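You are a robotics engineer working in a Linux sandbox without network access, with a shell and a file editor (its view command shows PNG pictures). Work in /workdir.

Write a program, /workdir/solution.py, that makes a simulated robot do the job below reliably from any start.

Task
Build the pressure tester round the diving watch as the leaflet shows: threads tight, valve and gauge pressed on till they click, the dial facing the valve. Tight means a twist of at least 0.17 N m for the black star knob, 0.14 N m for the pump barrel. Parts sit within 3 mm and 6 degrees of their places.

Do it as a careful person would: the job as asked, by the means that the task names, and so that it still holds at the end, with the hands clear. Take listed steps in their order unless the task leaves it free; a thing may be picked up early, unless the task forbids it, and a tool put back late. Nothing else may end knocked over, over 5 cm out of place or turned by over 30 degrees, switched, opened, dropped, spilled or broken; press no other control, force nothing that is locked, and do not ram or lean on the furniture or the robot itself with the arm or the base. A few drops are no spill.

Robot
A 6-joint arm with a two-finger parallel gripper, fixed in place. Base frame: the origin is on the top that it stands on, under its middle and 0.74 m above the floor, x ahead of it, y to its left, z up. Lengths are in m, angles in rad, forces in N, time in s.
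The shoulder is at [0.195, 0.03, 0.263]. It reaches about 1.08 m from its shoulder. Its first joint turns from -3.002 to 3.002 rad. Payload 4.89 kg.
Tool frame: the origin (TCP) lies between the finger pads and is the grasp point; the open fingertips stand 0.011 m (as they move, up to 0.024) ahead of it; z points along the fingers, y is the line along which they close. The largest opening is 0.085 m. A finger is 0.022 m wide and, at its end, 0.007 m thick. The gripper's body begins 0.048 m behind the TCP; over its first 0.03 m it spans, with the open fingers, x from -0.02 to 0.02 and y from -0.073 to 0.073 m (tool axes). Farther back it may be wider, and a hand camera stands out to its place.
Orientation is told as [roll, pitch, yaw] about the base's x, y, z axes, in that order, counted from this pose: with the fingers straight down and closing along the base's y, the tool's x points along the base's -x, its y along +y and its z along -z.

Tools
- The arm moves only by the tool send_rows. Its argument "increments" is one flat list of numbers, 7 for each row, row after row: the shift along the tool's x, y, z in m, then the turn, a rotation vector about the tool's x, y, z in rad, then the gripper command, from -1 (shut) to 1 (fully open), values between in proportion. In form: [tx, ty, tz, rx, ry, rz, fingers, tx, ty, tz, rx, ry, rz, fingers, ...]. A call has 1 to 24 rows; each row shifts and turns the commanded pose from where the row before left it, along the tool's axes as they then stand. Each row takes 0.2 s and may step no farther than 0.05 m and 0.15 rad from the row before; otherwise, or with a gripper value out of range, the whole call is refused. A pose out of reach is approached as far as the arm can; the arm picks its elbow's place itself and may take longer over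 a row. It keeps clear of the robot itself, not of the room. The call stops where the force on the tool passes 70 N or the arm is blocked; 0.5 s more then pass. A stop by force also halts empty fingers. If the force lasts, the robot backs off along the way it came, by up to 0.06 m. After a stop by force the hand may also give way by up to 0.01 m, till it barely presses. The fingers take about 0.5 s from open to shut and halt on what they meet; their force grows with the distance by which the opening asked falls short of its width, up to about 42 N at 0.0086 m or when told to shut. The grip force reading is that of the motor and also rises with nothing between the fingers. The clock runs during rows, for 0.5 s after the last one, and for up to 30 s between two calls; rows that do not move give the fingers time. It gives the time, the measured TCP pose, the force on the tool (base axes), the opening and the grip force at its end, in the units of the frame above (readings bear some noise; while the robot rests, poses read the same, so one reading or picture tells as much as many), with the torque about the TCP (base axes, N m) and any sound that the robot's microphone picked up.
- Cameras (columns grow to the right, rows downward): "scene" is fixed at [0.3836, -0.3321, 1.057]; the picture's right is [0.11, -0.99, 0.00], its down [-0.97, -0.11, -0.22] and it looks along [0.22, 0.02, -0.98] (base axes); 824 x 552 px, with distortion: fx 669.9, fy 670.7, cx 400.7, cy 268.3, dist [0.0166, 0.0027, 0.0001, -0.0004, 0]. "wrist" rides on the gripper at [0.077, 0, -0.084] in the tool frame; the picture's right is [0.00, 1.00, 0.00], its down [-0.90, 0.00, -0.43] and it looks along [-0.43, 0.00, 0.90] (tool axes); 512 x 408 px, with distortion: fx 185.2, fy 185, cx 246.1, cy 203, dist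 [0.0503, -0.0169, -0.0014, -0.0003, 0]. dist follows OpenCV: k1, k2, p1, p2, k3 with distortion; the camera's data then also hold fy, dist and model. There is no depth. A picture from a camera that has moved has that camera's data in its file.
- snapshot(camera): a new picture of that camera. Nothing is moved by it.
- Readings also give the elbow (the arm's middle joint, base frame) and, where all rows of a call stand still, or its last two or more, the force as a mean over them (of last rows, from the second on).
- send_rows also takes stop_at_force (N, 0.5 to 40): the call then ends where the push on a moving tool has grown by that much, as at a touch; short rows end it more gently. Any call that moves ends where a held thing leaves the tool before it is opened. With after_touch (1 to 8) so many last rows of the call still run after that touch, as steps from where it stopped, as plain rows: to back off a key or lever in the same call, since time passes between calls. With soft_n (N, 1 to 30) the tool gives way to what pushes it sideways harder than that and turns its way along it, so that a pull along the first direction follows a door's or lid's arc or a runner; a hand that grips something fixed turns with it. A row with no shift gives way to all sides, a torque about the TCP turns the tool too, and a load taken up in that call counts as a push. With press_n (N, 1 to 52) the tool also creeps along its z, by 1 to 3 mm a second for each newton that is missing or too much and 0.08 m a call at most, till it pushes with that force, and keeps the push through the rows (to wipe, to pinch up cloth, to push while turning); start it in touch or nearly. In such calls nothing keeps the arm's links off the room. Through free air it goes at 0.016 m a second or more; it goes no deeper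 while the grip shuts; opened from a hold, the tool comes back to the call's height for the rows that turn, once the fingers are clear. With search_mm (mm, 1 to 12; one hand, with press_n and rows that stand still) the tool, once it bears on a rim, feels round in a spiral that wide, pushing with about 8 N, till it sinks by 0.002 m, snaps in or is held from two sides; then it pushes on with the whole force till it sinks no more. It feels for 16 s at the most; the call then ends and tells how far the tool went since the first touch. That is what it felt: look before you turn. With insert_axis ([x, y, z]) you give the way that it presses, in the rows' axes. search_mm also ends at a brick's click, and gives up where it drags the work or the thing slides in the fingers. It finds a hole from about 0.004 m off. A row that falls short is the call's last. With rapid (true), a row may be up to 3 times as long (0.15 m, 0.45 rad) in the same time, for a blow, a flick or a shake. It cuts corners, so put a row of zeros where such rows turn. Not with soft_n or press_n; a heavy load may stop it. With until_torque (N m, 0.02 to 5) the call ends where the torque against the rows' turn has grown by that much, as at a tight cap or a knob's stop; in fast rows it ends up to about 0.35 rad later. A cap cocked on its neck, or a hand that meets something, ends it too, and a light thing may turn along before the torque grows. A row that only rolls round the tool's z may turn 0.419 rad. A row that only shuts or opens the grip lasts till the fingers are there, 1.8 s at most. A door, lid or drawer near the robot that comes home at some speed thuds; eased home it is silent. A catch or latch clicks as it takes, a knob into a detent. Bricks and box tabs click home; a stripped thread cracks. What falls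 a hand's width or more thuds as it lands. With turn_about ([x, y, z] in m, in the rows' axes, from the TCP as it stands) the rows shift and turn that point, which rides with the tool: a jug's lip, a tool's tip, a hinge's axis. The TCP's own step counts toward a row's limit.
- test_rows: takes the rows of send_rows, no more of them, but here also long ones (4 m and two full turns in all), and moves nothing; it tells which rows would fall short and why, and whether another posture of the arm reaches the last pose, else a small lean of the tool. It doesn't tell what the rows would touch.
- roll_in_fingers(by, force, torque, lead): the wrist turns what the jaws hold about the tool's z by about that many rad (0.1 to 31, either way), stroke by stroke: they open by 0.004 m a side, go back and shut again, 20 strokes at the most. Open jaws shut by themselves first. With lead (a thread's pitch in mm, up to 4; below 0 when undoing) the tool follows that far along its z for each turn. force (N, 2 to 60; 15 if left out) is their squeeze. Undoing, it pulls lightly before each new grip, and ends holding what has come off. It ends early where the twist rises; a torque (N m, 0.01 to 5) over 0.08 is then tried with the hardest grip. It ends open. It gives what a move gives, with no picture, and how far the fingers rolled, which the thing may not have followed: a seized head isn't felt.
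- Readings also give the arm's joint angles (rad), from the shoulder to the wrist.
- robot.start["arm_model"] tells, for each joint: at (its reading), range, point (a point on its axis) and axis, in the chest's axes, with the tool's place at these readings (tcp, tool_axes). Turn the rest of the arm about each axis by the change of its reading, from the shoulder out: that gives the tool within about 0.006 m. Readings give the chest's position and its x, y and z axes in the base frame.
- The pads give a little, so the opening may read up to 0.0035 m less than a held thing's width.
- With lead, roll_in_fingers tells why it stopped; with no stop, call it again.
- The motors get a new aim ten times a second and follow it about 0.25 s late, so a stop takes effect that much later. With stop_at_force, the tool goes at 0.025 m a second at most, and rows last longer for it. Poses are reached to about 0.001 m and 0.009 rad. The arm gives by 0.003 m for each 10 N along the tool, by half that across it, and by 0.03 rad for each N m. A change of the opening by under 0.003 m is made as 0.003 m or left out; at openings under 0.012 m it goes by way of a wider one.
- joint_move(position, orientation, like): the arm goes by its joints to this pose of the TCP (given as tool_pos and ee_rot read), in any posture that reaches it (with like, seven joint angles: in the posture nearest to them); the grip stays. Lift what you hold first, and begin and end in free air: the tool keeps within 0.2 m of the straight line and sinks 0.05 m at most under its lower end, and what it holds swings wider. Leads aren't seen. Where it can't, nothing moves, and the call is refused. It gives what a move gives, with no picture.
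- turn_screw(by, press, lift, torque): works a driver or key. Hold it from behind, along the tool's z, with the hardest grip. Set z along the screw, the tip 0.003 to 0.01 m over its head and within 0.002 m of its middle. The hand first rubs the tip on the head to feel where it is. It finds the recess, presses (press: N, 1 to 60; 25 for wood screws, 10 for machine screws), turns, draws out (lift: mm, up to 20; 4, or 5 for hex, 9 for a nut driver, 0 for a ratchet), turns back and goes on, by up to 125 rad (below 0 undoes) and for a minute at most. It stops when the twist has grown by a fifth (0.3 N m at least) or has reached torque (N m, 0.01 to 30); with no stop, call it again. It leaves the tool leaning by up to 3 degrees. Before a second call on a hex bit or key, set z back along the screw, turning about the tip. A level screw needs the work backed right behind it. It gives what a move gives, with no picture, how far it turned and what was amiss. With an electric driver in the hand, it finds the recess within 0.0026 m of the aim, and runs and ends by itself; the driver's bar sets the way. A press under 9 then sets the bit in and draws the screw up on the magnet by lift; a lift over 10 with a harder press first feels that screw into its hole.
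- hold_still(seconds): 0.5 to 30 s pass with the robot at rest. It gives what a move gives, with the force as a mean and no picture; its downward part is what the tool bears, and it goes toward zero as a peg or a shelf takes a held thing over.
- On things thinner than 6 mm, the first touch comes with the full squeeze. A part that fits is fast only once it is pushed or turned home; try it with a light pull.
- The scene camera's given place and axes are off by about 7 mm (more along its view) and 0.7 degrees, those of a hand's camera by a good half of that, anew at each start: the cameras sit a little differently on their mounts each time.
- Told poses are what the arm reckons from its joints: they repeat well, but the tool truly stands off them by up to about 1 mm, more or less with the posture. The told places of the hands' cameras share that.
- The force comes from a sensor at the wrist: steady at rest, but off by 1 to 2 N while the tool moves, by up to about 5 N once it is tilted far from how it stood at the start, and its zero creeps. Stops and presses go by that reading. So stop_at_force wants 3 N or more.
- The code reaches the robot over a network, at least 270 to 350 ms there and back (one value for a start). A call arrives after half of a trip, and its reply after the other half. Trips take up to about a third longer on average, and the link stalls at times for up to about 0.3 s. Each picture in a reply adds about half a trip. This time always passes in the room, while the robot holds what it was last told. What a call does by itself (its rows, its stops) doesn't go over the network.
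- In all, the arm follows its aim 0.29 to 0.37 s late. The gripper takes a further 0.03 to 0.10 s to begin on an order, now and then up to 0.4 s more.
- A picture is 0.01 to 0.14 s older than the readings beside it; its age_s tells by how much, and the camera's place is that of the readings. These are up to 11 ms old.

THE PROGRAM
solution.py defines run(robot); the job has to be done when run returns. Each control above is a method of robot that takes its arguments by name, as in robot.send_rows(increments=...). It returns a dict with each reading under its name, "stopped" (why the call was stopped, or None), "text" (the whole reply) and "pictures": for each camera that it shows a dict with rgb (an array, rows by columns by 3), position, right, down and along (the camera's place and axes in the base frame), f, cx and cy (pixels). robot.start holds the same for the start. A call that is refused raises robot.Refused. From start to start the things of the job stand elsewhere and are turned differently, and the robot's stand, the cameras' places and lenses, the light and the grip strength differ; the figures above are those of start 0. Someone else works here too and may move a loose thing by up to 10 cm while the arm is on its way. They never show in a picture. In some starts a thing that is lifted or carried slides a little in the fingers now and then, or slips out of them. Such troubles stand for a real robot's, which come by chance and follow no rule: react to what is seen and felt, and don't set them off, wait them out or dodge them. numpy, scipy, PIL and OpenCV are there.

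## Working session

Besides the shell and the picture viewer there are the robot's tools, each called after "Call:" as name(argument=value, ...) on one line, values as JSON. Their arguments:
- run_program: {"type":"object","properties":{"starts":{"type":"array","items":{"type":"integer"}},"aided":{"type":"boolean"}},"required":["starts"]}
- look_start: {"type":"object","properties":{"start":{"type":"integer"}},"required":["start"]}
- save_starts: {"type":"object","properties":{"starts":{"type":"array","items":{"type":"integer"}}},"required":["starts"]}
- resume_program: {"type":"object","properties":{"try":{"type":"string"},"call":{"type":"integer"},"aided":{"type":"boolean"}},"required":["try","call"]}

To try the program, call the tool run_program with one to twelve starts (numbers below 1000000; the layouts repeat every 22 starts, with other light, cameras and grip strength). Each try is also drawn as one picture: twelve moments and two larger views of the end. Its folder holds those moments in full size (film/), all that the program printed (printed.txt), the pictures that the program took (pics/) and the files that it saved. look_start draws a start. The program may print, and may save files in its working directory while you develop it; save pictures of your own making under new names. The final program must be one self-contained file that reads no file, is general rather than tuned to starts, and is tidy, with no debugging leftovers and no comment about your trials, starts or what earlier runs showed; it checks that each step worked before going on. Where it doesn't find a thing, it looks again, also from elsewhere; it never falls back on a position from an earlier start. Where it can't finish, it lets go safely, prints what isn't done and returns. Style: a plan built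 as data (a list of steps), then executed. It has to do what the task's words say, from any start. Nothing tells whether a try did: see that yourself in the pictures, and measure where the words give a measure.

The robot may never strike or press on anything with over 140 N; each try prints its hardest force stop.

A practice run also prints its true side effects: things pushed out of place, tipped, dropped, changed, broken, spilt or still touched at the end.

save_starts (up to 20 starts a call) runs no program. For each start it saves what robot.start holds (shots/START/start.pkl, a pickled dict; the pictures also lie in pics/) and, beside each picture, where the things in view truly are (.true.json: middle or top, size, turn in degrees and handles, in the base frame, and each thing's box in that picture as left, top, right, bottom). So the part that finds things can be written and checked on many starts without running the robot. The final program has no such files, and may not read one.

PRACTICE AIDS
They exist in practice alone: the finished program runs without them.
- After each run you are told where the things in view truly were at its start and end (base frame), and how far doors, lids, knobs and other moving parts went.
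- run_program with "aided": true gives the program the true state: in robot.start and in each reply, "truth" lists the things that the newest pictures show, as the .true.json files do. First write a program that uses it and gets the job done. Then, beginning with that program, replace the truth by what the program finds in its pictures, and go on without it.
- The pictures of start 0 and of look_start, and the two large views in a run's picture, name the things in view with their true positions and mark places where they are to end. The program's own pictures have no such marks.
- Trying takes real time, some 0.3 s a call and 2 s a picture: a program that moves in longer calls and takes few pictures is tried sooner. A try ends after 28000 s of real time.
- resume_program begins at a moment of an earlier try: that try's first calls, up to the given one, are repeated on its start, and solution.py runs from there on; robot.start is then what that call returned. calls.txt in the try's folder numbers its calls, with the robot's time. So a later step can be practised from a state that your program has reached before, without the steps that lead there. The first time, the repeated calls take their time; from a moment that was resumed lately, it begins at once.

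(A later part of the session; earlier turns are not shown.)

```bash
cd /workdir && cat src/45_search.py src/50_grips.py
```

```text
# ---------------------------------------------------------------- searching the pictures

class Volume:
    """A block of space in which each cell knows how well the pictures show it in each colour."""

    def __init__(self, views, origin, low, high, grain, masked=Solid()):
        self.views, self.grain = views, grain
        self.corner = origin @ shift(low)
        self.shape = tuple(np.ceil((np.array(high) - low) / grain).astype(int)[::-1] + 1)
        self.shades = [shade_index(view.image) for view in views]
        self.planes = [self.warps(view, masked) for view in views]
        self.known = {}

    def warps(self, view, masked):
        """For each level of cells: the map from cells to pixels, and how well the camera sees each cell."""
        to_camera = (inverse(view.pose) @ self.corner)[:3] * ([self.grain] * 3 + [1])
        to_pixels = np.array([[view.focal, 0, view.middle[0]], [0, view.focal, view.middle[1]], [0, 0, 1]]) @ to_camera
        depth = to_camera[2, 0] * np.arange(self.shape[2]) + to_camera[2, 1] * np.arange(self.shape[1])[:, None]
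        hidden = masked.cast(view.eye, view.rays(view.grid()))[1] != NOTHING
        depths, planes = np.where(ndimage.binary_dilation(hidden), 0, view.free_depths()), []
        for level in range(self.shape[0]):
            warp = np.stack([to_pixels[:, 0], to_pixels[:, 1], to_pixels[:, 2] * level + to_pixels[:, 3]], 1)
            free = self.warped(depths, np.diag([0.5, 0.5, 1]) @ warp)
            away = depth + warp[2, 2]
            planes.append((warp, np.where((away > 0.02) & (away < free), np.minimum(view.focal / away, 1500) ** 2 / 1e4, 0).astype(np.uint8)))
        return planes

    def warped(self, image, warp):
        return cv2.warpPerspective(image, warp, self.shape[:0:-1], flags=cv2.INTER_LINEAR | cv2.WARP_INVERSE_MAP)

    def places(self, colour):
        """The middles of the lowest level's cells that have a colour."""
        return apply(self.corner, np.argwhere(self.cells(colour)[:1] > 30)[:, ::-1] * self.grain)

    def cells(self, colour):
        if colour not in self.known:
            total, count = np.zeros((2,) + self.shape, np.float32)
            for shades, planes in zip(self.shades, self.planes):
                image = np.take(likeness_table()[:, colour], shades) / np.float32(100) - 1
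                for level, (warp, seen) in enumerate(planes):
                    total[level] += self.warped(image, warp) * seen
                    count[level] += seen
            self.known[colour] = np.round(100 * total / (count + 5)).astype(np.int8)
        return self.known[colour]


@lru_cache(None)
def patterns(kind):
    """For each way that a kind of thing may lie: its pose, and points on it and round it with colours and weights."""
    found, random = [], np.random.default_rng(0)
    for up in kind.ups:
        pose = swing(up, Z) @ shift(-kind.solid.middle)
        pose = shift(-Z * kind.solid.at(pose).bounds()[0][:, 2].min()) @ pose
        solid = kind.solid.at(pose)
        reach = np.abs(solid.bounds())[..., :2].max() + 2.5 * kind.grain
        grid = np.stack(np.meshgrid(*[np.linspace(-reach, reach, 48)] * 2, solid.middle[2:]), -1)[:, :, 0]
        points, colours = [], []
        for way in -tilts(Z, 25)[::-2]:
            depth, piece = solid.cast(grid - way, np.broadcast_to(way, grid.shape))
            hit = piece != NOTHING
            points.extend(grid[hit] + (depth[hit, None] - 1) * way)
            colours.extend(solid.colours[piece[hit]])
        gap, nearest = ndimage.distance_transform_edt(~hit, return_indices=True)
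        rim = np.abs(gap * 2 * reach / 47 - 1.6 * kind.grain) < 0.6 * kind.grain
        points, colours = np.array(points)[np.not_equal(colours, STEEL)], np.array(colours)[np.not_equal(colours, STEEL)]
        on, off = random.permutation(len(points))[:90], random.permutation(rim.sum())[:45]
        anchor = np.argmax([np.sum(colours[norm(points - point) < 1.5 * kind.grain] == colour) * np.mean(colours == colour)
                            for point, colour in zip(points[on], colours[on])])
        on[[0, anchor]] = on[[anchor, 0]]
        halo = (grid + Z * (1 - depth[tuple(nearest)])[..., None])[rim][off]
        weights = np.bincount(colours[on])[colours[on]] ** -0.35
        found.append((pose, np.vstack([points[on], halo]), np.append(colours[on], solid.colours[piece[tuple(nearest)]][rim][off]),
                      np.append(0.65 * weights / weights.sum(), np.full(len(off), -0.35 / len(off)))))
    return found


def matches(volume, kind, allowed):
    """All rough poses in which a kind of thing suits the colours in a volume, and how well."""
    found, shape = [], np.array(volume.shape[::-1])
    for (pose, points, colours, weights), floor in itertools.product(patterns(kind), kind.floors):
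        angles = round_about(1 if kind.folds != 1 and abs(pose[2, 2]) > 0.99 else kind.turns)
        pose, points = shift(Z * floor * MM) @ pose, points + Z * (floor * MM - volume.corner[2, 3])
        offsets = np.round(apply(turn(Z, angles), points) / volume.grain).astype(int)
        offsets[..., 2] = np.clip(offsets[..., 2], 0, shape[2] - 1)
        anchors = np.argwhere(volume.cells(colours[0])[offsets[0, 0, 2]] > 0)[:, ::-1]
        turned = np.repeat(np.arange(len(angles)), len(anchors))
        places = (anchors - offsets[:, :1, :2]).reshape(-1, 2)
        total = np.zeros(len(places))
        for number, (colour, weight) in enumerate(zip(colours, weights)):
            x, y = np.clip(places + offsets[turned, number, :2], 0, shape[:2] - 1).T
            total += volume.cells(colour)[offsets[0, number, 2], y, x] * (weight / 100)
            if number in (5, 15, 40):
                keep = total > (-0.25 if number < 40 else 0) * weights[:number + 1].sum()
                places, turned, total = places[keep], turned[keep], total[keep]
        best = total > 0
        table = volume.corner @ shift(-Z * volume.corner[2, 3])
        poses = table @ shift(np.pad(places[best] * volume.grain, ((0, 0), (0, 1)))) @ turn(Z, angles)[turned[best]] @ pose
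        keep = allowed(poses, floor) if allowed else slice(None)
        found.append((total[best][keep], poses[keep]))
    return [np.concatenate(column) for column in zip(*found)]


def likeliest(kind, totals, poses, count):
    """The best of the poses that differ from each other."""
    best = []
    while len(best) < count and len(totals):
        best.append(poses[totals.argmax()])
        keep = ~alike(kind, poses, best[-1])
        totals, poses = totals[keep], poses[keep]
    return best


def guesses(volume, kind, count, allowed=None):
    return likeliest(kind, *matches(volume, kind, allowed), count)


def centre(kind, poses):
    return spot(poses, kind.solid.middle)


def alike(kind, poses, pose, angle=35 * DEG):
    """Whether poses are much the same as a pose."""
    near = norm(centre(kind, poses) - centre(kind, pose)) < 8 * kind.solid.spacing
    near &= poses[..., :3, 2] @ pose[:3, 2] > np.cos(angle)
    return near & (poses[..., :3, 0] @ pose[:3, 0] > np.cos(angle)) if kind.folds == 1 else near


def best_views(views, point, count, radius=0.02):
    """The views that show the space round a point largest."""
    probes = point + radius * np.vstack([np.zeros(3), X, -X, Y, -Y])
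    merit = [view.sees(probes).mean() ** 2 * view.focal / norm(point - view.eye) for view in views]
    return [views[i] for i in np.argsort(merit)[::-1][:count] if merit[i] > 0]


def refine(views, kind, pose, others=Solid(), reaches=None):
    """A rough pose made exact, with its score."""
    known = spread_of((15, 15, 0.5), (0.1, 0.1, 8)) if kind.ups is UPRIGHT else LOOSE
    centred = kind.solid.centred
    reaches = reaches or (10, 7) * (kind is cylinder) + (5, 3, 2, 2)
    results = []
    for angle in (0, np.pi / kind.folds) if kind.folds > 1 else (0,):
        start = pose @ turn(Z, angle) @ shift(kind.solid.middle)
        fitted = fit(views, centred, start, reaches, known, others)
        results.append((score(views, centred, fitted, others) + kind.faintness, fitted @ shift(-kind.solid.middle)))
    return max(results, key=lambda result: result[0])
# ---------------------------------------------------------------- grips

APPROACH = 0.05
LEANS = np.arange(-172.5, 181, 7.5) * DEG
LEAST_GAP = 0.7 * MM


@dataclass(eq=False)
class Hold:
    """A place where the pads may pinch a part: the ends of the line between them and the width there, in mm."""
    start: tuple
    end: tuple
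    width: float
    azimuths: tuple = tuple(range(0, 360, 15))
    most_slant: float = 90
    squeeze: float = 9
    cost: float = 0


@dataclass(eq=False)
class Grip:
    """The tool's pose in a part's frame, and the turns about the part's axis that give the same grip."""
    hold: Hold
    pose: np.ndarray
    turns: np.ndarray
    lean: float
    cost: float

    @property
    def width(self):
        return self.hold.width * MM

    @property
    def is_square(self):
        """Whether the tool's axis is that of the part, so that a roll of the wrist screws it."""
        return abs(self.lean) < DEG and norm(self.pose[:2, 3]) < MM


HOLDS = {
    ring: [Hold((0, 26.3, 1.6), (0, 26.3, 3.4), 7.4, most_slant=46)],
    stand: [Hold((0, 0, 33), (0, 0, 38.3), 36.2), Hold((0, 0, 13), (0, 0, 32), 12, cost=0.5)],
    watch: [Hold((0, 0, 3.5), (0, 0, 8), 40, (90, 270)), Hold((0, -1.6, 4), (0, -1.6, 9), 36.8, (0, 180), cost=1)],
    cylinder: [Hold((0, 0, 62), (0, 0, 80), 59.2, squeeze=5), Hold((0, 0, 25), (0, 0, 55), 59.2, squeeze=5, cost=0.5)],
    lip_seal: [Hold((0, 23.2, 6.5), (0, 23.2, 12), 13.3, most_slant=46)],
    lid: [Hold((0, 0, 9), (0, 0, 25), 24)],
    knob: [Hold((0, 0, 5), (0, 0, 15.4), 24.5, tuple(range(0, 360, 30)))],
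    valve: [Hold((0, 0, 14), (0, 0, 24.6), 13.6)],
    gauge: [Hold((0, -9, 43.9), (0, 9, 43.9), 49.8, (90, 270))],
    barrel: [Hold((0, 0, 77.7), (0, 0, 92), 25.4), Hold((0, 0, 30), (0, 0, 62), 21.8, cost=0.1)],
    plunger: [Hold((0, 0, 72.5), (0, 0, 89.3), 27.8)],
}


@lru_cache(None)
def grips_of(kind):
    """All grips in which the pads cover enough of a hold."""
    found = []
    for hold in HOLDS[kind]:
        ends, tip = np.array([hold.start, hold.end]) * MM, fingertip(hold.width * MM)
        turns, length = turn(Z, np.array(hold.azimuths) * DEG), norm(ends[1] - ends[0])
        line, wanted = apply(inverse(turns[0]), np.linspace(*ends, 12) - ends.mean(0)), min(length, 0.014)
        leans = LEANS[np.abs(np.sin(LEANS)) <= np.sin(hold.most_slant * DEG) + 1e-6]
        for lean, side, depth in itertools.product(leans, (0, -3, 3, -6, 6), (-2, 0, 1.4, 2.5, 4.5, 7, 10, 14)):
            pose = turn(Y, lean) @ DOWN @ shift((side * MM, 0, depth * MM - tip))
            x, _, z = apply(inverse(pose), line).T
            inset = np.minimum(11 * MM - np.abs(x), tip - z)
            covered = np.mean(inset > 0) * length
            if covered > 0.6 * wanted and inset.max() > 2 * MM:
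                cost = hold.cost + max(0, 1 - covered / wanted) + 0.03 * abs(side) + 0.6 * max(0, 1 - inset.max() / 0.008)
                middle = shift(ends.mean(0))
                if kind.folds == 1:
                    found += [Grip(hold, middle @ turned @ pose, np.eye(4)[None], lean, cost) for turned in turns]
                else:
                    found.append(Grip(hold, middle @ pose, turns, lean, cost))
    return found


def openings(grip):
    """Openings with which the fingers may come and go, the roomiest first."""
    return [min(grip.width + gap, WIDEST) for gap in (0.016, 0.007)]


def tilt_cost(poses):
    tilt = angle_between(poses[..., :3, 2], -Z)
    return np.where(tilt < 64 * DEG, 0.5 * tilt ** 2, np.inf)


def stance_cost(poses, world):
    """How awkward tool poses are for the arm, together with the ways to them; infinite where it cannot take them."""
    cost = tilt_cost(poses)
    for way in (poses, shift(Z * 0.08) @ poses, poses @ shift(-Z * APPROACH)):
        joints = joints_for(way)
        room = arm_room(joints, world)
        cramped = np.maximum(0, 0.45 - np.minimum(joints - JOINT_LOW, JOINT_HIGH - joints)).sum(1)
        cost = np.where(room > 0.008, cost + 10 * (0.03 - room) + cramped, np.inf)
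    return cost


def gap_cost(grip, pose, way_in, world):
    """How tight it is for the hand to come to a pose along a direction and shut, and the best opening for that."""
    lowest = apply(pose, hand_points(grip.width, True))[:, 2].min()
    is_floor = (world.bounds()[1][:, 2] < lowest + 0.001) & world.boxes
    under = room_for(hand_points(grip.width, True), pose, world[is_floor], 0.003)[0]
    beside = room_for(hand_points(grip.width, True), pose, world[~is_floor], 0.006)[0]
    if min(under, beside) < LEAST_GAP:
        return np.inf, None
    way = shift(-np.outer((0, 0.005, 0.012, 0.025, 0.04, 0.06), way_in)) @ pose
    gaps = [min(room_for(hand_points(opening, True), way, world[~is_floor], beside).min(), (opening - grip.width) / 1.5)
            for opening in openings(grip)]
    if max(gaps) < LEAST_GAP:
        return np.inf, None
    return 2 * MM / max(gaps) - 1 / 3 + 0.5 * MM / under - 1 / 6, openings(grip)[int(np.argmax(gaps))]


@dataclass
class Move:
    """How to take a part and where to put it down: the tool's pose on the part, and the openings at both ends."""
    grip: Grip
    on_part: np.ndarray
    opening: float
    goal: np.ndarray
    release: float


def plan_move(kind, pose, goals, world, grips):
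    """The best way to take a part from its pose to one of the goals, or None."""
    options = [(grip, turned @ grip.pose) for grip in grips for turned in grip.turns]
    at_end = {grip: tilt_cost(goals @ grip.pose).min() for grip in grips}
    poses = pose @ np.array([on_part for _, on_part in options])
    bounds = np.array([grip.cost + at_end[grip] for grip, _ in options])
    usable = np.flatnonzero(np.isfinite(bounds + tilt_cost(poses)))
    tips = np.array([(0.011, options[i][0].width / 2 + 0.004, fingertip(options[i][0].width)) for i in usable]).reshape(-1, 1, 3)
    corners = apply(poses[usable], tips * [(1, 1, 1), (1, -1, 1), (-1, 1, 1), (-1, -1, 1)])
    usable = usable[world.distance(corners, 0.003).min(1) > LEAST_GAP]
    bounds[usable] += stance_cost(poses[usable], world)

    @lru_cache(None)
    def best_end(grip):
        best, tools = (np.inf, None, None), goals @ grip.pose
        if room_for(hand_points(grip.width + 0.006, True), grip.pose, kind.solid, 0.01)[0] > 0.3 * MM:
            costs = stance_cost(tools, world)
            for i in np.argsort(costs)[:30]:
                if costs[i] + 0.03 < best[0]:
                    tight, opening = gap_cost(grip, tools[i], -Z, world)
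                    best = min(best, (costs[i] + tight, tools[i], opening), key=lambda end: end[0])
        return best

    best, move = np.inf, None
    for tried, i in enumerate(usable[np.argsort(bounds[usable])]):
        grip, on_part = options[i]
        if bounds[i] + 0.002 * tried * (move is not None) >= best or tried > 3000:
            break
        cost, opening = gap_cost(grip, poses[i], poses[i, :3, 2], world)
        cost += bounds[i] - at_end[grip]
        if cost + at_end[grip] < best and cost + best_end(grip)[0] < best:
            end_cost, tool, release = best_end(grip)
            best, move = cost + end_cost, Move(grip, on_part, opening, tool @ inverse(on_part), release)
    return move
```

```bash
cd /workdir && cat src/55_bench.py
```

```text
# ---------------------------------------------------------------- the bench and what lies on it
# The bench's frame stands at the middle of the leaflet's foot; its y points to the wall.

TABLE = block(MAT, (-2000, 2000), (-2000, 2000), (-50, 0))
LEAFLET_AND_PROP = union([LEAFLET, block(WHITE, (-211, 211), (0, 303), (-60, 0)).at(turn(X, 60 * DEG)),
                          block(WHITE, (-211, 211), (90, 200), (0, 150))])
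SURROUNDINGS = union([block(WHITE, (-2000, 2000), (205, 300), (0, 1500)),
                      block(WHITE, (470, 2000), (-10, 205), (0, 270)), block(WHITE, (-2000, -540), (-10, 205), (0, 270)),
                      block(WHITE, (600, 2000), (-570, 0), (0, 120))])
UNSEEN_ROOM = union([tube(WHITE, 3000, 0, 190, bore=200), tube(WHITE, 3000, 0, 265, bore=250)])
UNSEEN_PARTS = tube(WHITE, 3000, 0, ABOVE_ALL / MM)
WORK_AREA = (-0.5, -0.53, 0.002), (0.44, 0.13, 0.115)
BOARD_AREAS = {seal_board: (-0.224, -0.18), pump_board: (0.224, -0.18), knob_board: (0, -0.115), gear_board: (0.464, -0.18)}
PARTS = (ring, stand, watch, cylinder, lip_seal, lid, knob, knob, knob, valve, gauge, barrel, plunger)

GOOD, SURE = 0.45, 0.55
ON_THE_TABLE = spread_of((5, 5, 0.3), (0.05, 0.05, 2))
AS_RECKONED = spread_of(1, 0.3)
AS_SEATED = spread_of(0.2, 0.15)


@dataclass(eq=False)
class Thing:
    """A thing on the bench, its pose None while unknown. Once it is built in, seat is its pose on the tester's base."""
    kind: Kind
    pose: np.ndarray = None
    seat: np.ndarray = None
    missed_at: list = field(default_factory=list)

    @property
    def solid(self):
        return self.kind.solid.at(self.pose)

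    @property
    def centre(self):
        return centre(self.kind, self.pose)


def best_of(results):
    return max(results, key=lambda result: result[0], default=(-1, None))


def solids_of(things):
    return union(thing.solid for thing in things if thing.pose is not None)


class Bench:
    """Where everything is, and the looking that finds it out."""

    def __init__(self, robot, arm):
        self.robot, self.arm = robot, arm
        self.camera = Camera()
        self.base, self.gears = Thing(base), Solid()
        self.boards = [Thing(kind) for kind in BOARD_AREAS]
        self.parts = [Thing(kind) for kind in PARTS]
        self.frame, self.room = None, Solid()
        self.held = None
        self.surveys = 0

    def solids(self, *without):
        return solids_of(thing for thing in [self.base] + self.boards + self.parts if thing not in without)

    def world(self, *without):
        return TABLE + self.room + self.gears + self.solids(*without)

    def built(self):
        return [thing for thing in self.parts if thing.seat is not None]

    def loose(self):
        return [thing for thing in self.parts if thing.seat is None and thing is not self.held]

    def tester(self):
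        return union([BASE] + [thing.kind.solid.at(thing.seat) for thing in self.built()])

    def place_base(self, pose):
        self.base.pose = shift(pose[:3, 3] * (1, 1, 0)) @ turn(Z, heading(pose))
        for thing in self.built():
            thing.pose = self.base.pose @ thing.seat

    def build_in(self, thing, pose):
        thing.pose, thing.seat = pose, inverse(self.base.pose) @ pose

    def free_spots(self, thing, near):
        """Poses on the bare mat, well apart from each other and from all things, within easy reach."""
        grid = np.stack(np.meshgrid(np.arange(-0.4, 0.4, 0.02), np.arange(-0.45, -0.08, 0.02), [0.004]), -1).reshape(-1, 3)
        points = apply(self.frame, grid)
        room = (ROBOT_PLATE + self.room + self.gears + self.solids(thing)).distance(points, 0.12)
        costs = 0.1 / np.maximum(room, 1e-3) + 20 * (norm(points - SHOULDER * X) - 0.55) ** 2 + norm(points - near)
        spots = []
        for _ in range(3):
            spots.append(shift(points[np.argmin(costs)] * (1, 1, 0)))
            costs[norm(points - spots[-1][:3, 3]) < 0.08] = np.inf
        return spots

    # ------------------------------------------------------------ taking pictures

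    def snapshot(self):
        picture = self.robot.snapshot(camera="wrist")["pictures"]["wrist"]
        view = View(picture, self.camera, opening=self.arm.opening, held=self.arm.held)
        view.tool = view.told @ inverse(CAMERA_MOUNT)
        self.arm.agree_with(view.tool)
        return view

    def views_of(self, point, radius, subject=None, unseen=Solid()):
        """Yields close views of the space round a point, from ever new sides."""
        arm, world, others = self.arm, self.world() + unseen, self.solids(subject)
        arm.open_wide(world)
        options = itertools.product(round_about(12), np.array([0, 20, -20, 40]) * DEG, (0.05, 0.08, 0.12, 0.17, 0.23))
        yaw, lean, away = np.array(list(options)).T
        poses = shift(point) @ turn(Z, yaw) @ turn(Y, lean) @ DOWN @ shift(np.outer(away + radius, (0.2, 0, -1)) - 0.025 * X)
        joints = joints_for(poses)
        usable = arm_room(joints, world) > 0.012
        usable[usable] = room_for(arm.points(), poses[usable], world, 0.03) > 0.018
        poses, joints, eyes = poses[usable], joints[usable], (poses[usable] @ CAMERA_MOUNT)[:, :3, 3]
        probes = point + 0.7 * radius * np.vstack([Z, X, -X, Y, -Y])
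        depth = others[others.colours != GLASS].cast(eyes[:, None], probes - eyes[:, None])[0]
        costs = 8 * away[usable] + 0.5 * np.abs(lean[usable]) + 2 * np.mean(depth < 1 - radius / norm(eyes - point)[:, None], 1)
        for _ in range(min(len(costs), 12)):
            best = np.argmin(costs + 0.15 * norm((joints - arm.joints) * (3, 3, 3, 1, 1, 0.7)))
            costs[best] = np.inf
            try:
                travel(arm, poses[best], world)
            except NoWay:
                continue
            yield self.snapshot()
            costs += 3 * np.maximum(0, 1 - angle_between(eyes - point, eyes[best] - point) / (50 * DEG))

    def look_at(self, point, count, radius, subject=None, unseen=Solid()):
        return list(itertools.islice(self.views_of(point, radius, subject, unseen), count))

    # ------------------------------------------------------------ the tester, the leaflet and the boards

    def spot_base(self):
        """The base's rough pose, from the fixed camera. If the arm hides it, the arm swings aside."""
        for swing_by in (0, 0.5, -1):
            if swing_by:
                raised = self.arm.pose @ shift(-Z * max(0, 0.36 - self.arm.pose[2, 3]))
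                travel(self.arm, turn(Z, swing_by) @ raised, TABLE + UNSEEN_PARTS)
            view = View(self.robot.snapshot(camera="scene")["pictures"]["scene"], Camera())
            hidden = arm_shape(self.arm.joints)
            volume = Volume([view], np.eye(4), (-0.3, -1.2, 0.002), (1.3, 1, 0.04), base.grain, hidden)
            quality, pose = best_of(refine([view], base, pose, hidden) for pose in guesses(volume, base, 4))
            if quality > GOOD:
                return pose
        raise Trouble("the tester's base was not found")

    def find_base(self, reach):
        """Finds the base within reach of its supposed place, and corrects the hand camera's mount on it."""
        point, height = self.base.centre, self.tester().bounds()[1][:, 2].max() / MM
        unseen = UNSEEN_PARTS + tube(WHITE, reach / MM + 100, 0, height).at(shift(point * (1, 1, 0)))
        views = self.look_at(spot(self.base.pose, Z * 0.06), 5, 0.05, self.base, unseen)
        volume = Volume(views, shift(point * (1, 1, 0)), (-0.3, -0.3, 0.002), (0.3, 0.3, 0.04), base.grain)
        poses = guesses(volume, base, 4) + [self.base.pose]
        quality, pose = best_of(refine(views, base, pose, reaches=(10, 8, 6, 4, 3)) for pose in poses)
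        self.calibrate(views, pose)
        if score(views, self.tester(), self.base.pose) < GOOD:
            raise Trouble("the tester's base was not found")
        return views

    def calibrate(self, views, pose):
        for reaches in ((8, 6, 4, 3), (3, 2, 2)):
            pose = fit(views, self.tester(), pose, reaches, ON_THE_TABLE, camera=self.camera)
        self.place_base(pose)

    def find_leaflet(self, views):
        """Says whether the leaflet is found. It stands behind the base, on the side of the wooden boards, and faces it."""
        middle = self.base.pose[:3, 3]
        volume = Volume(views, shift(middle), (-0.7, -0.7, 0.006), (0.7, 0.7, 0.1), leaflet.grain)
        wood = volume.places(WOOD) - middle
        behind = unit(wood[norm(wood) < 0.3].sum(0))

        def faces_base(poses, _):
            x, y, _ = spot(inverse(poses), middle).T
            return (np.abs(x) < 0.15) & (np.abs(y + 0.26) < 0.13) & (poses[:, :3, 1] @ behind > 0.1)

        poses = [pose @ shift(X * x) for pose in guesses(volume, leaflet, 2, faces_base) for x in (-0.05, 0, 0.05)]
        quality, pose = best_of(refine(views, leaflet, pose, reaches=(12, 8, 5, 3, 2)) for pose in poses)
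        self.leaflet_quality = quality
        if quality > 0.4:
            self.frame, self.room = pose, (LEAFLET_AND_PROP + SURROUNDINGS).at(pose)
        return quality > 0.4

    def find_boards(self, views):
        volume = Volume(views, self.frame, (-0.58, -0.55, 0.008), (0.68, 0.09, 0.008), 0.008)
        for board in self.boards:
            def in_its_area(poses, _):
                local = inverse(self.frame) @ poses
                return (norm(local[:, :2, 3] - BOARD_AREAS[board.kind]) < 0.14) & (local[:, 0, 0] > 0.6)

            poses = guesses(volume, board.kind, 4, in_its_area)
            quality, pose = best_of(refine(views, board.kind, pose, reaches=(8, 5, 3, 2)) for pose in poses)
            board.pose, board.quality = pose, quality
            if board.kind is gear_board:
                self.gears = GEARS.at(self.frame @ shift(BOARD_AREAS[gear_board] + (0,)) if pose is None else pose)

    def get_bearings(self):
        """Finds the base, the leaflet and with it the bench's frame, and then all the rest."""
        self.place_base(self.spot_base())
        self.room = UNSEEN_ROOM.at(self.base.pose)
        views = self.find_base(0.04)
        for _ in range(3):
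            if self.find_leaflet(views):
                return self.survey(views)
            views += self.look_at(spot(self.base.pose, Z * 0.1), 4, 0.15)
        raise Trouble("the leaflet was not found")

    def sight(self, host, view):
        """Renews the tester's place from a picture, and returns the pose in which that shows one of its parts."""
        tester, around = self.tester(), self.solids(self.base, *self.built())
        pose = fit([view], tester, self.base.pose, (4, 3, 2, 2), AS_RECKONED, around)
        self.sight_quality = edge_score([view], tester, pose, around)
        if self.sight_quality < 0.25:
            raise Moved("the tester is not where it was")
        self.place_base(pose)
        if host is self.base:
            return pose
        others = self.solids(host).at(pose @ inverse(self.base.pose))
        return fit([view], host.kind.solid, pose @ host.seat, (2, 2), AS_SEATED, others)

    # ------------------------------------------------------------ the loose parts

    def survey(self, views=()):
        """Looks over the whole bench, from other places each time, and finds the boards and the loose parts."""
        views, offset = list(views), 0.04 * np.sin(2 * self.surveys)
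        self.surveys += 1
        columns = [[(x + offset, y + offset / 2, 0) for y in (-0.39, -0.22, -0.06)[::(-1) ** number]]
                   for number, x in enumerate(np.linspace(-0.35, 0.33, 5))]
        for point in apply(self.frame, np.concatenate(columns)):
            views += self.look_at(point, 1, 0.09, unseen=UNSEEN_PARTS)
        self.calibrate(views, self.base.pose)
        self.find_leaflet(views)
        self.find_boards(views)
        for thing in self.loose():
            thing.pose = None
        doubts = self.find_parts(views)
        for thing in self.loose():
            for point in doubts.get(thing.kind, [])[:3]:
                if thing.pose is None:
                    closer = self.look_at(point, 2, 0.09, unseen=UNSEEN_PARTS)
                    quality, pose = self.search(closer + best_views(views, point, 2), thing, point, 0.025)
                    thing.pose = pose if quality > GOOD else None
        return views

    def is_vacant(self, kind, pose):
        taken = solids_of([self.base] + self.parts)
        return np.mean(taken.distance(apply(pose, kind.solid.skin(8 * MM)), 0.005) < 0.001) < 0.3

    def candidates(self, volume, kind, count, taken, wanted):
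        """Rough poses for a part whose centre lies where it is wanted: the likeliest of all, and of the upright ones."""
        def is_possible(poses, floor):
            centres = centre(kind, poses)
            on_plate = BASE[:1].at(self.base.pose).distance(centres * (1, 1, 0) + Z * 0.01, 0.01) < 0
            return wanted(centres) & (taken.distance(centres, 0.01) > 0.001) & (on_plate == (floor == PLATE_TOP))

        totals, poses = matches(volume, kind, is_possible)
        is_upright = poses[:, 2, 2] > 0.9
        return likeliest(kind, totals, poses, count) + likeliest(kind, totals[is_upright], poses[is_upright], 2)

    def find_parts(self, views):
        """Finds loose parts, the plainest first. Returns the likeliest places of those that stay in doubt."""
        tried, doubts = {kind: [] for kind in PARTS}, {}
        for least, plate in ((0.65, 1), (SURE, 1), (SURE, 1), (0.5, 0)):
            masked = LEAFLET.at(self.frame) + self.gears + solids_of(self.parts) + self.base.solid[1 - plate:]
            volume, others, results = Volume(views, self.frame, *WORK_AREA, 4 * MM, masked), self.solids(), []
            for kind in dict.fromkeys(thing.kind for thing in self.loose() if thing.pose is None):
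                barred = np.array([point for quality, point in tried[kind] if quality < 0.4]).reshape(-1, 3)
                missed = [point for thing in self.parts if thing.kind is kind for point in thing.missed_at]

                def is_new(centres):
                    return np.all(norm((centres[:, None] - barred)[..., :2]) > 0.006, 1)

                for pose in self.candidates(volume, kind, 4 * PARTS.count(kind), masked + self.base.solid, is_new):
                    quality, exact = refine(best_views(views, centre(kind, pose), 4), kind, pose, others)
                    quality -= 0.1 * sum(norm(point - centre(kind, exact)) < 0.02 for point in missed)
                    tried[kind].append((quality, centre(kind, pose)))
                    results.append((quality, kind, exact))
            for quality, kind, pose in sorted(results, key=lambda result: -result[0]):
                thing = next((thing for thing in self.loose() if thing.kind is kind and thing.pose is None), None)
                if thing and quality > least and self.is_vacant(kind, pose):
                    thing.pose, thing.quality = pose, quality
        for kind, places in tried.items():
            for _, point in sorted(places, key=lambda place: -place[0]):
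                known = doubts.setdefault(kind, []) + [thing.centre for thing in self.parts if thing.pose is not None]
                if all(norm((point - other)[:2]) > 0.02 for other in known):
                    doubts[kind].append(point)
        return doubts

    def search(self, views, thing, point, reach):
        """The best score and pose for a part within reach of a point."""
        kind, others = thing.kind, self.solids(thing)
        half = reach + kind.solid.centred.extent + 0.015
        top = 2 * kind.solid.centred.extent + 0.025
        volume = Volume(views, shift(point * (1, 1, 0)), (-half, -half, 0.001), (half, half, top), 0.75 * kind.grain)
        poses = self.candidates(volume, kind, 6, others, lambda centres: norm((centres - point)[:, :2]) < reach)
        poses += [thing.pose] * (thing.pose is not None)
        return best_of(refine(best_views(views, centre(kind, pose), 4), kind, pose, others) for pose in poses)

    def locate(self, thing):
        """Takes a close look at a loose part, and returns the views. If it is gone, the bench is surveyed anew."""
        for _ in range(3):
            if thing.pose is None:
                self.survey()
            if thing.pose is not None:
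                point, views = thing.centre, []
                for view in self.views_of(point, thing.kind.solid.centred.extent / 2, thing):
                    views.append(view)
                    if len(views) == 3 or len(views) == 1 and self.search(views, thing, point, 0.03)[0] < 0.3:
                        break
                quality, pose = self.search(views, thing, point, 0.03)
                thing.quality = quality
                if quality > GOOD:
                    thing.pose = pose
                    return views
                thing.pose = None
                thing.missed_at.append(point)
        raise Trouble(f"the {thing.kind.name} was not found")
```

```bash
cd /workdir && cat src/60_handling.py src/65_screwing.py
```

```text
# ---------------------------------------------------------------- taking, carrying and putting down

AS_GRIPPED = spread_of(0.1, 0.15)
SLID = spread_of((3, 0.5, 3), (1, 6, 1))
TOUCH = 5


def ways_to_rest(kind):
    """The directions that may point up when a part is put down: it stands, lies, or is about to lie."""
    side = Y if kind.folds == 1 else X
    return [np.cos(angle) * Z + np.sin(angle) * side for angle in np.array([0, 90, -90, 70, -70]) * DEG]


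def resting(kind, up):
    """The pose in which a part rests on the origin with a direction up. The ring may be let go a little higher."""
    pose = swing(np.array(up), Z) @ shift(-kind.solid.middle)
    return shift(Z * ((kind is ring) * 0.003 - kind.solid.at(pose).bounds()[0][:, 2].min())) @ pose


class Hand:
    """Handles the parts, and knows how the held one sits in the fingers."""

    def __init__(self, arm, bench):
        self.arm, self.bench = arm, bench
        self.move = self.gripped = self.in_hand = None

    def tool_for(self, pose):
        return pose @ inverse(self.in_hand)

    def fetch(self, thing, goals, is_screwed):
        """Takes a part so that it can go to one of the goals. If need be, it is first put down another way up."""
        bench, kind = self.bench, thing.kind
        grips = [grip for grip in grips_of(kind) if grip.hold is HOLDS[kind][0] and (grip.is_square or not is_screwed)]
        for _ in range(4):
            views = bench.locate(thing)
            world = bench.world(thing)
            move = plan_move(kind, thing.pose, bench.base.pose @ goals, world, grips)
            if move:
                return self.take(thing, move, views)
            spots = bench.free_spots(thing, thing.centre)
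            rests = (spot @ turn(Z, round_about(24)) @ resting(kind, up) for up in ways_to_rest(kind) for spot in spots)
            move = next(filter(None, (plan_move(kind, thing.pose, rest, world, grips_of(kind)) for rest in rests)), None)
            if not move:
                break
            self.take(thing, move, views)
            self.put_down(move.goal)
        raise Trouble(f"no grip on the {kind.name} was found")

    def take(self, thing, move, views):
        arm, bench, kind = self.arm, self.bench, thing.kind
        arm.grip(move.opening)
        travel(arm, thing.pose @ move.on_part @ shift(-Z * APPROACH), bench.world())
        view, others = bench.snapshot(), bench.solids(thing)
        self.last_look = score([view], kind.solid, thing.pose, others)
        if self.last_look < 0.6 * GOOD:
            raise Trouble(f"the {kind.name} has been moved")
        pose = refine(views + [view], kind, thing.pose, others, (2, 2))[1]
        thing.pose = pose if kind.folds == 1 else shift(centre(kind, pose) - thing.centre) @ thing.pose
        self.reach_for(thing.pose @ move.on_part, move, bench.world(thing))
        arm.grip(move.grip.width - move.grip.hold.squeeze * MM)
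        if not -0.006 < arm.opening - move.grip.width < 0.003 or arm.grip_force < 3:
            arm.grip(move.opening)
            self.back_off(-arm.pose[:3, 2])
            raise Trouble(f"the fingers did not shut on the {kind.name} as they should")
        self.move, self.gripped = move, inverse(move.on_part)
        bench.held, thing.pose = thing, None
        arm.carry(kind.solid, self.gripped)
        arm.send(np.vstack([arm.steps_to(shift(Z * 0.012) @ arm.pose, 0.004), np.tile(np.append(0.01 * arm.pose[2, :3], (0, 0, 0)), (4, 1))]))
        arm.tare()
        self.look()

    def reach_for(self, grasp, move, world):
        """Brings the open fingers round a part. Where they end next to the ground, they feel for it."""
        arm = self.arm
        arm.line(grasp @ shift(-Z * 0.02))
        arm.settle(grasp @ shift(-Z * 0.02))
        if arm.line(grasp @ shift(-Z * 0.003), stop_at_force=TOUCH):
            arm.line(grasp @ shift(-Z * APPROACH))
            raise Trouble("the fingers met something on their way to a part")
        advance = fingertip(move.grip.width) - fingertip(move.opening)
        is_low = room_for(hand_points(move.grip.width, True), shift(-Z * 0.0015) @ grasp, world, 0.003)[0] < 0
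        if arm.line(grasp @ shift(Z * is_low * (advance + 0.003)), MM, stop_at_force=3):
            arm.line(arm.pose @ shift(-Z * (advance + 0.0005)))
        elif is_low:
            arm.line(grasp)

    def look(self):
        """A picture, from which the held part's place in the fingers is renewed."""
        solid = self.bench.held.kind.solid
        self.arm.carry()
        view, held = self.bench.snapshot(), solid.at(self.gripped)
        poses = [fit([view], held, view.tool, (2, 2), AS_GRIPPED), fit([view], held, view.tool, (6, 4, 3, 2, 2), SLID)]
        self.quality = scores = [score([view], held, pose) for pose in poses]
        has_slid = scores[1] > scores[0] + 0.04
        self.in_hand = inverse(view.tool) @ poses[int(has_slid)] @ self.gripped
        if has_slid:
            self.gripped = self.in_hand
        self.arm.carry(solid, self.in_hand)
        view.held = self.arm.held
        return view

    def put_down(self, goal):
        arm = self.arm
        travel(arm, shift(Z * 0.03) @ self.tool_for(goal), self.bench.world())
        self.look()
        tool = self.tool_for(goal)
        arm.line(shift(Z * 0.004) @ tool)
        arm.settle(shift(Z * 0.004) @ tool)
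        arm.tare()
        arm.line(shift(-Z * 0.005) @ tool, MM, stop_at_force=3)
        self.let_go()

    def put_aside(self):
        """Puts the held part down on the mat, the way up that it is held."""
        bench, arm, thing = self.bench, self.arm, self.bench.held
        self.back_off()
        rest = resting(thing.kind, (arm.pose @ self.in_hand)[2, :3])
        goals = np.concatenate([spot @ turn(Z, round_about(24)) @ rest for spot in bench.free_spots(thing, arm.pose[:3, 3])])
        self.put_down(goals[np.argmin(stance_cost(self.tool_for(goals), bench.world()))])

    def bring(self, host, seat, entry):
        """Carries the part to just above where it meets a host, and returns the tool's pose for its seat there."""
        arm, bench = self.arm, self.bench
        heights = np.arange(entry + 0.01, 0.25, 0.01)
        above = shift(np.outer(heights, Z)) @ self.tool_for(host.pose @ seat)
        tight = room_for(arm.points(), above, bench.world(), 0.02) < 0.015
        if norm((arm.pose - above[0])[:2, 3]) > 0.005:
            travel(arm, above[np.flatnonzero(tight).max(initial=-1) + 1], bench.world())
        for height in (entry + 0.004, entry + 0.002):
            pose = bench.sight(host, self.look()) @ seat
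            tool = self.tool_for(pose)
            arm.line(shift(Z * (arm.pose[2, 3] - tool[2, 3])) @ tool)
            if arm.line(shift(Z * height) @ tool, stop_at_force=2 * TOUCH):
                raise Trouble(f"the {bench.held.kind.name} met something on its way down")
        arm.settle(shift(Z * height) @ tool)
        arm.tare()
        return tool

    def forget(self):
        thing, self.bench.held = self.bench.held, None
        self.arm.carry()
        return thing

    def let_go(self):
        arm = self.arm
        if norm(arm.load) > 3:
            arm.line(arm.pose)
        self.forget().pose = arm.pose @ self.in_hand
        arm.grip(self.move.release, arm.steps_to(shift(Z * 0.008) @ arm.pose, 0.004))
        self.back_off()

    def back_off(self, way_out=Z):
        poses = shift(np.outer(np.arange(0.02, 0.16, 0.01), way_out)) @ self.arm.pose
        room = room_for(self.arm.points(), poses, self.bench.world(), 0.02)
        self.arm.line(poses[np.argmax(room)], 0.015)

    def poise(self, poses, opening, *without):
        """Brings the empty hand straight down to just above the roomiest of some poses, and returns that one."""
        arm, world = self.arm, self.bench.world()
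        gaps = room_for(hand_points(opening, True), shift(Z * 0.004) @ poses, self.bench.world(*without), 0.006)
        costs = stance_cost(poses, world) + 2 * MM / np.maximum(gaps, 1e-5)
        if costs.min() > 20:
            raise NoWay("no room for the hand")
        pose = poses[np.argmin(costs)]
        arm.grip(opening)
        ways = shift(np.outer(np.arange(0.02, 0.16, 0.01), Z)) @ pose
        travel(arm, ways[np.argmax(room_for(hand_points(opening), ways, world, 0.02))], world)
        arm.line(shift(Z * 0.02) @ pose)
        arm.settle(shift(Z * 0.02) @ pose)
        arm.tare()
        return pose
# ---------------------------------------------------------------- screwing

PITCH = 1 * MM
PLAY = 0.007


class Screwing:
    """Turns a part on its thread, stroke by stroke. The hand stands round the part, along its axis."""

    def __init__(self, hand, thing, on_part):
        self.arm, self.bench, self.thing, self.on_part = hand.arm, hand.bench, thing, on_part
        self.width = HOLDS[thing.kind][0].width * MM

    def sweep(self):
        """How far the wrist may roll back and forth from here."""
        arm, world, angles = self.arm, self.bench.world(self.thing), np.arange(-60, 61) * 0.1
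        poses = self.squared() @ turn(Z, angles)
        free = (np.abs(arm.joints[5] + angles) < 2.95) & (arm_room(joints_for(poses), world) > 0.008)
        free[free] = room_for(hand_points(self.width + PLAY, True), poses[free], world, 0.005) > 0.0015
        free[60] = True
        return angles[np.flatnonzero(~free[:60]).max(initial=-1) + 1], angles[59 + np.append(np.flatnonzero(~free[60:]), 61)[0]]

    def squared(self):
        """The pose next to the tool's own that lies on the part's axis."""
        pose = self.thing.pose @ self.on_part
        return pose @ turn(Z, heading(inverse(pose) @ self.arm.pose))

    def rolls(self, angle, pace=0.4):
        count = int(abs(angle) / pace) + 1
        return np.tile([0, 0, 0, 0, 0, angle / count], (count, 1))

    def sink(self, depth):
        self.thing.pose = shift(-Z * depth) @ self.thing.pose

    def start(self):
        """The first stroke, with the grip in which the part came, and about its axis whatever the tool's."""
        arm, angle = self.arm, self.sweep()[1]
        axis = inverse(arm.pose) @ self.thing.pose
        if norm(to_step(inverse(arm.pose) @ self.squared())[[0, 1, 3, 4]] * (20, 20, 1, 1)) < 0.02:
            steps = self.rolls(angle)
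        else:
            steps = np.tile(to_step(axis @ turn(Z, -0.14) @ inverse(axis)), (int(angle / 0.14) + 1, 1))
        arm.send(steps, until_torque=0.12)
        self.sink(angle / (2 * np.pi) * PITCH)

    def stroke(self, most, pace, torque):
        """Goes back with open fingers, shuts them and turns. Says how far, and whether the twist ended that."""
        arm = self.arm
        arm.grip(self.width + PLAY, arm.steps_to(self.squared(), SLOW))
        back, forth = self.sweep()
        angle = min(most, forth - back)
        arm.send(self.rolls(min(0, forth - angle)))
        arm.settle(self.squared(), 0.5 * MM)
        self.rest_twist, before = arm.twist, arm.joints[5]
        stopped = arm.grip(self.width - 0.009, np.vstack([(0, 0, 0.0006, 0, 0, 0), self.rolls(angle, pace)]), until_torque=torque)
        self.sink((arm.joints[5] - before) / (2 * np.pi) * PITCH)
        return arm.joints[5] - before, stopped

    def measure(self, seat):
        """Renews the part's pose from a picture, and returns its height over its seat on the base."""
        bench, solid = self.bench, self.thing.kind.solid
        self.arm.grip(self.width + PLAY)
        view, others = bench.snapshot(), bench.solids(self.thing)
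        home = bench.sight(bench.base, view) @ seat
        height = (inverse(home) @ self.thing.pose)[2, 3]
        starts = [home @ shift(Z * (height + more)) @ turn(Z, angle) for more in (0, 0.0015)
                  for angle in np.arange(4 if self.thing.kind.folds else 1) * 15 * DEG]
        poses = [fit([view], solid, pose, (3, 2, 2), spread_of((0.03, 0.03, 2), (0.02, 0.02, 8)), others) for pose in starts]
        self.quality, pose = best_of((score([view], solid, pose, others), pose) for pose in poses)
        height = (inverse(home) @ pose)[2, 3]
        self.thing.pose = bench.base.pose @ seat @ shift(Z * height)
        return height

    def run_down(self, seat, until):
        """Screws the part down till it is that much short of its seat, or till it bears."""
        height = self.measure(seat)
        for _ in range(8):
            angle, stopped = min(height - until, 0.003) / PITCH * 2 * np.pi, False
            if angle < 2.5:
                return
            while angle > 0.5 and not stopped:
                turned, stopped = self.stroke(angle, 0.4, 0.1)
                angle -= max(turned, 0.3)
            height = self.measure(seat)
            if stopped and height < until + 0.0015:
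                return
        raise Trouble(f"the {self.thing.kind.name} does not go down its thread")

    def tighten(self, torque):
        """Turns the part till the twist stays at the torque."""
        arm = self.arm
        for _ in range(14):
            self.stroke(5, 0.12, 0.7 * torque)
            room, twists = self.sweep()[1], [0]
            while room > 0.1 and (len(twists) < 3 or min(twists[-2:]) > 0.4 * torque):
                angle = np.clip((torque - twists[-1]) * 3, 0.04, 0.2) if len(twists) > 1 else 0.05
                arm.send(self.rolls(angle, 0.1))
                room -= angle
                twists.append(arm.twist - self.rest_twist)
                if np.mean(twists[-2:]) > torque:
                    return arm.grip(self.width + PLAY)
        raise Trouble(f"the {self.thing.kind.name} does not get tight")
```

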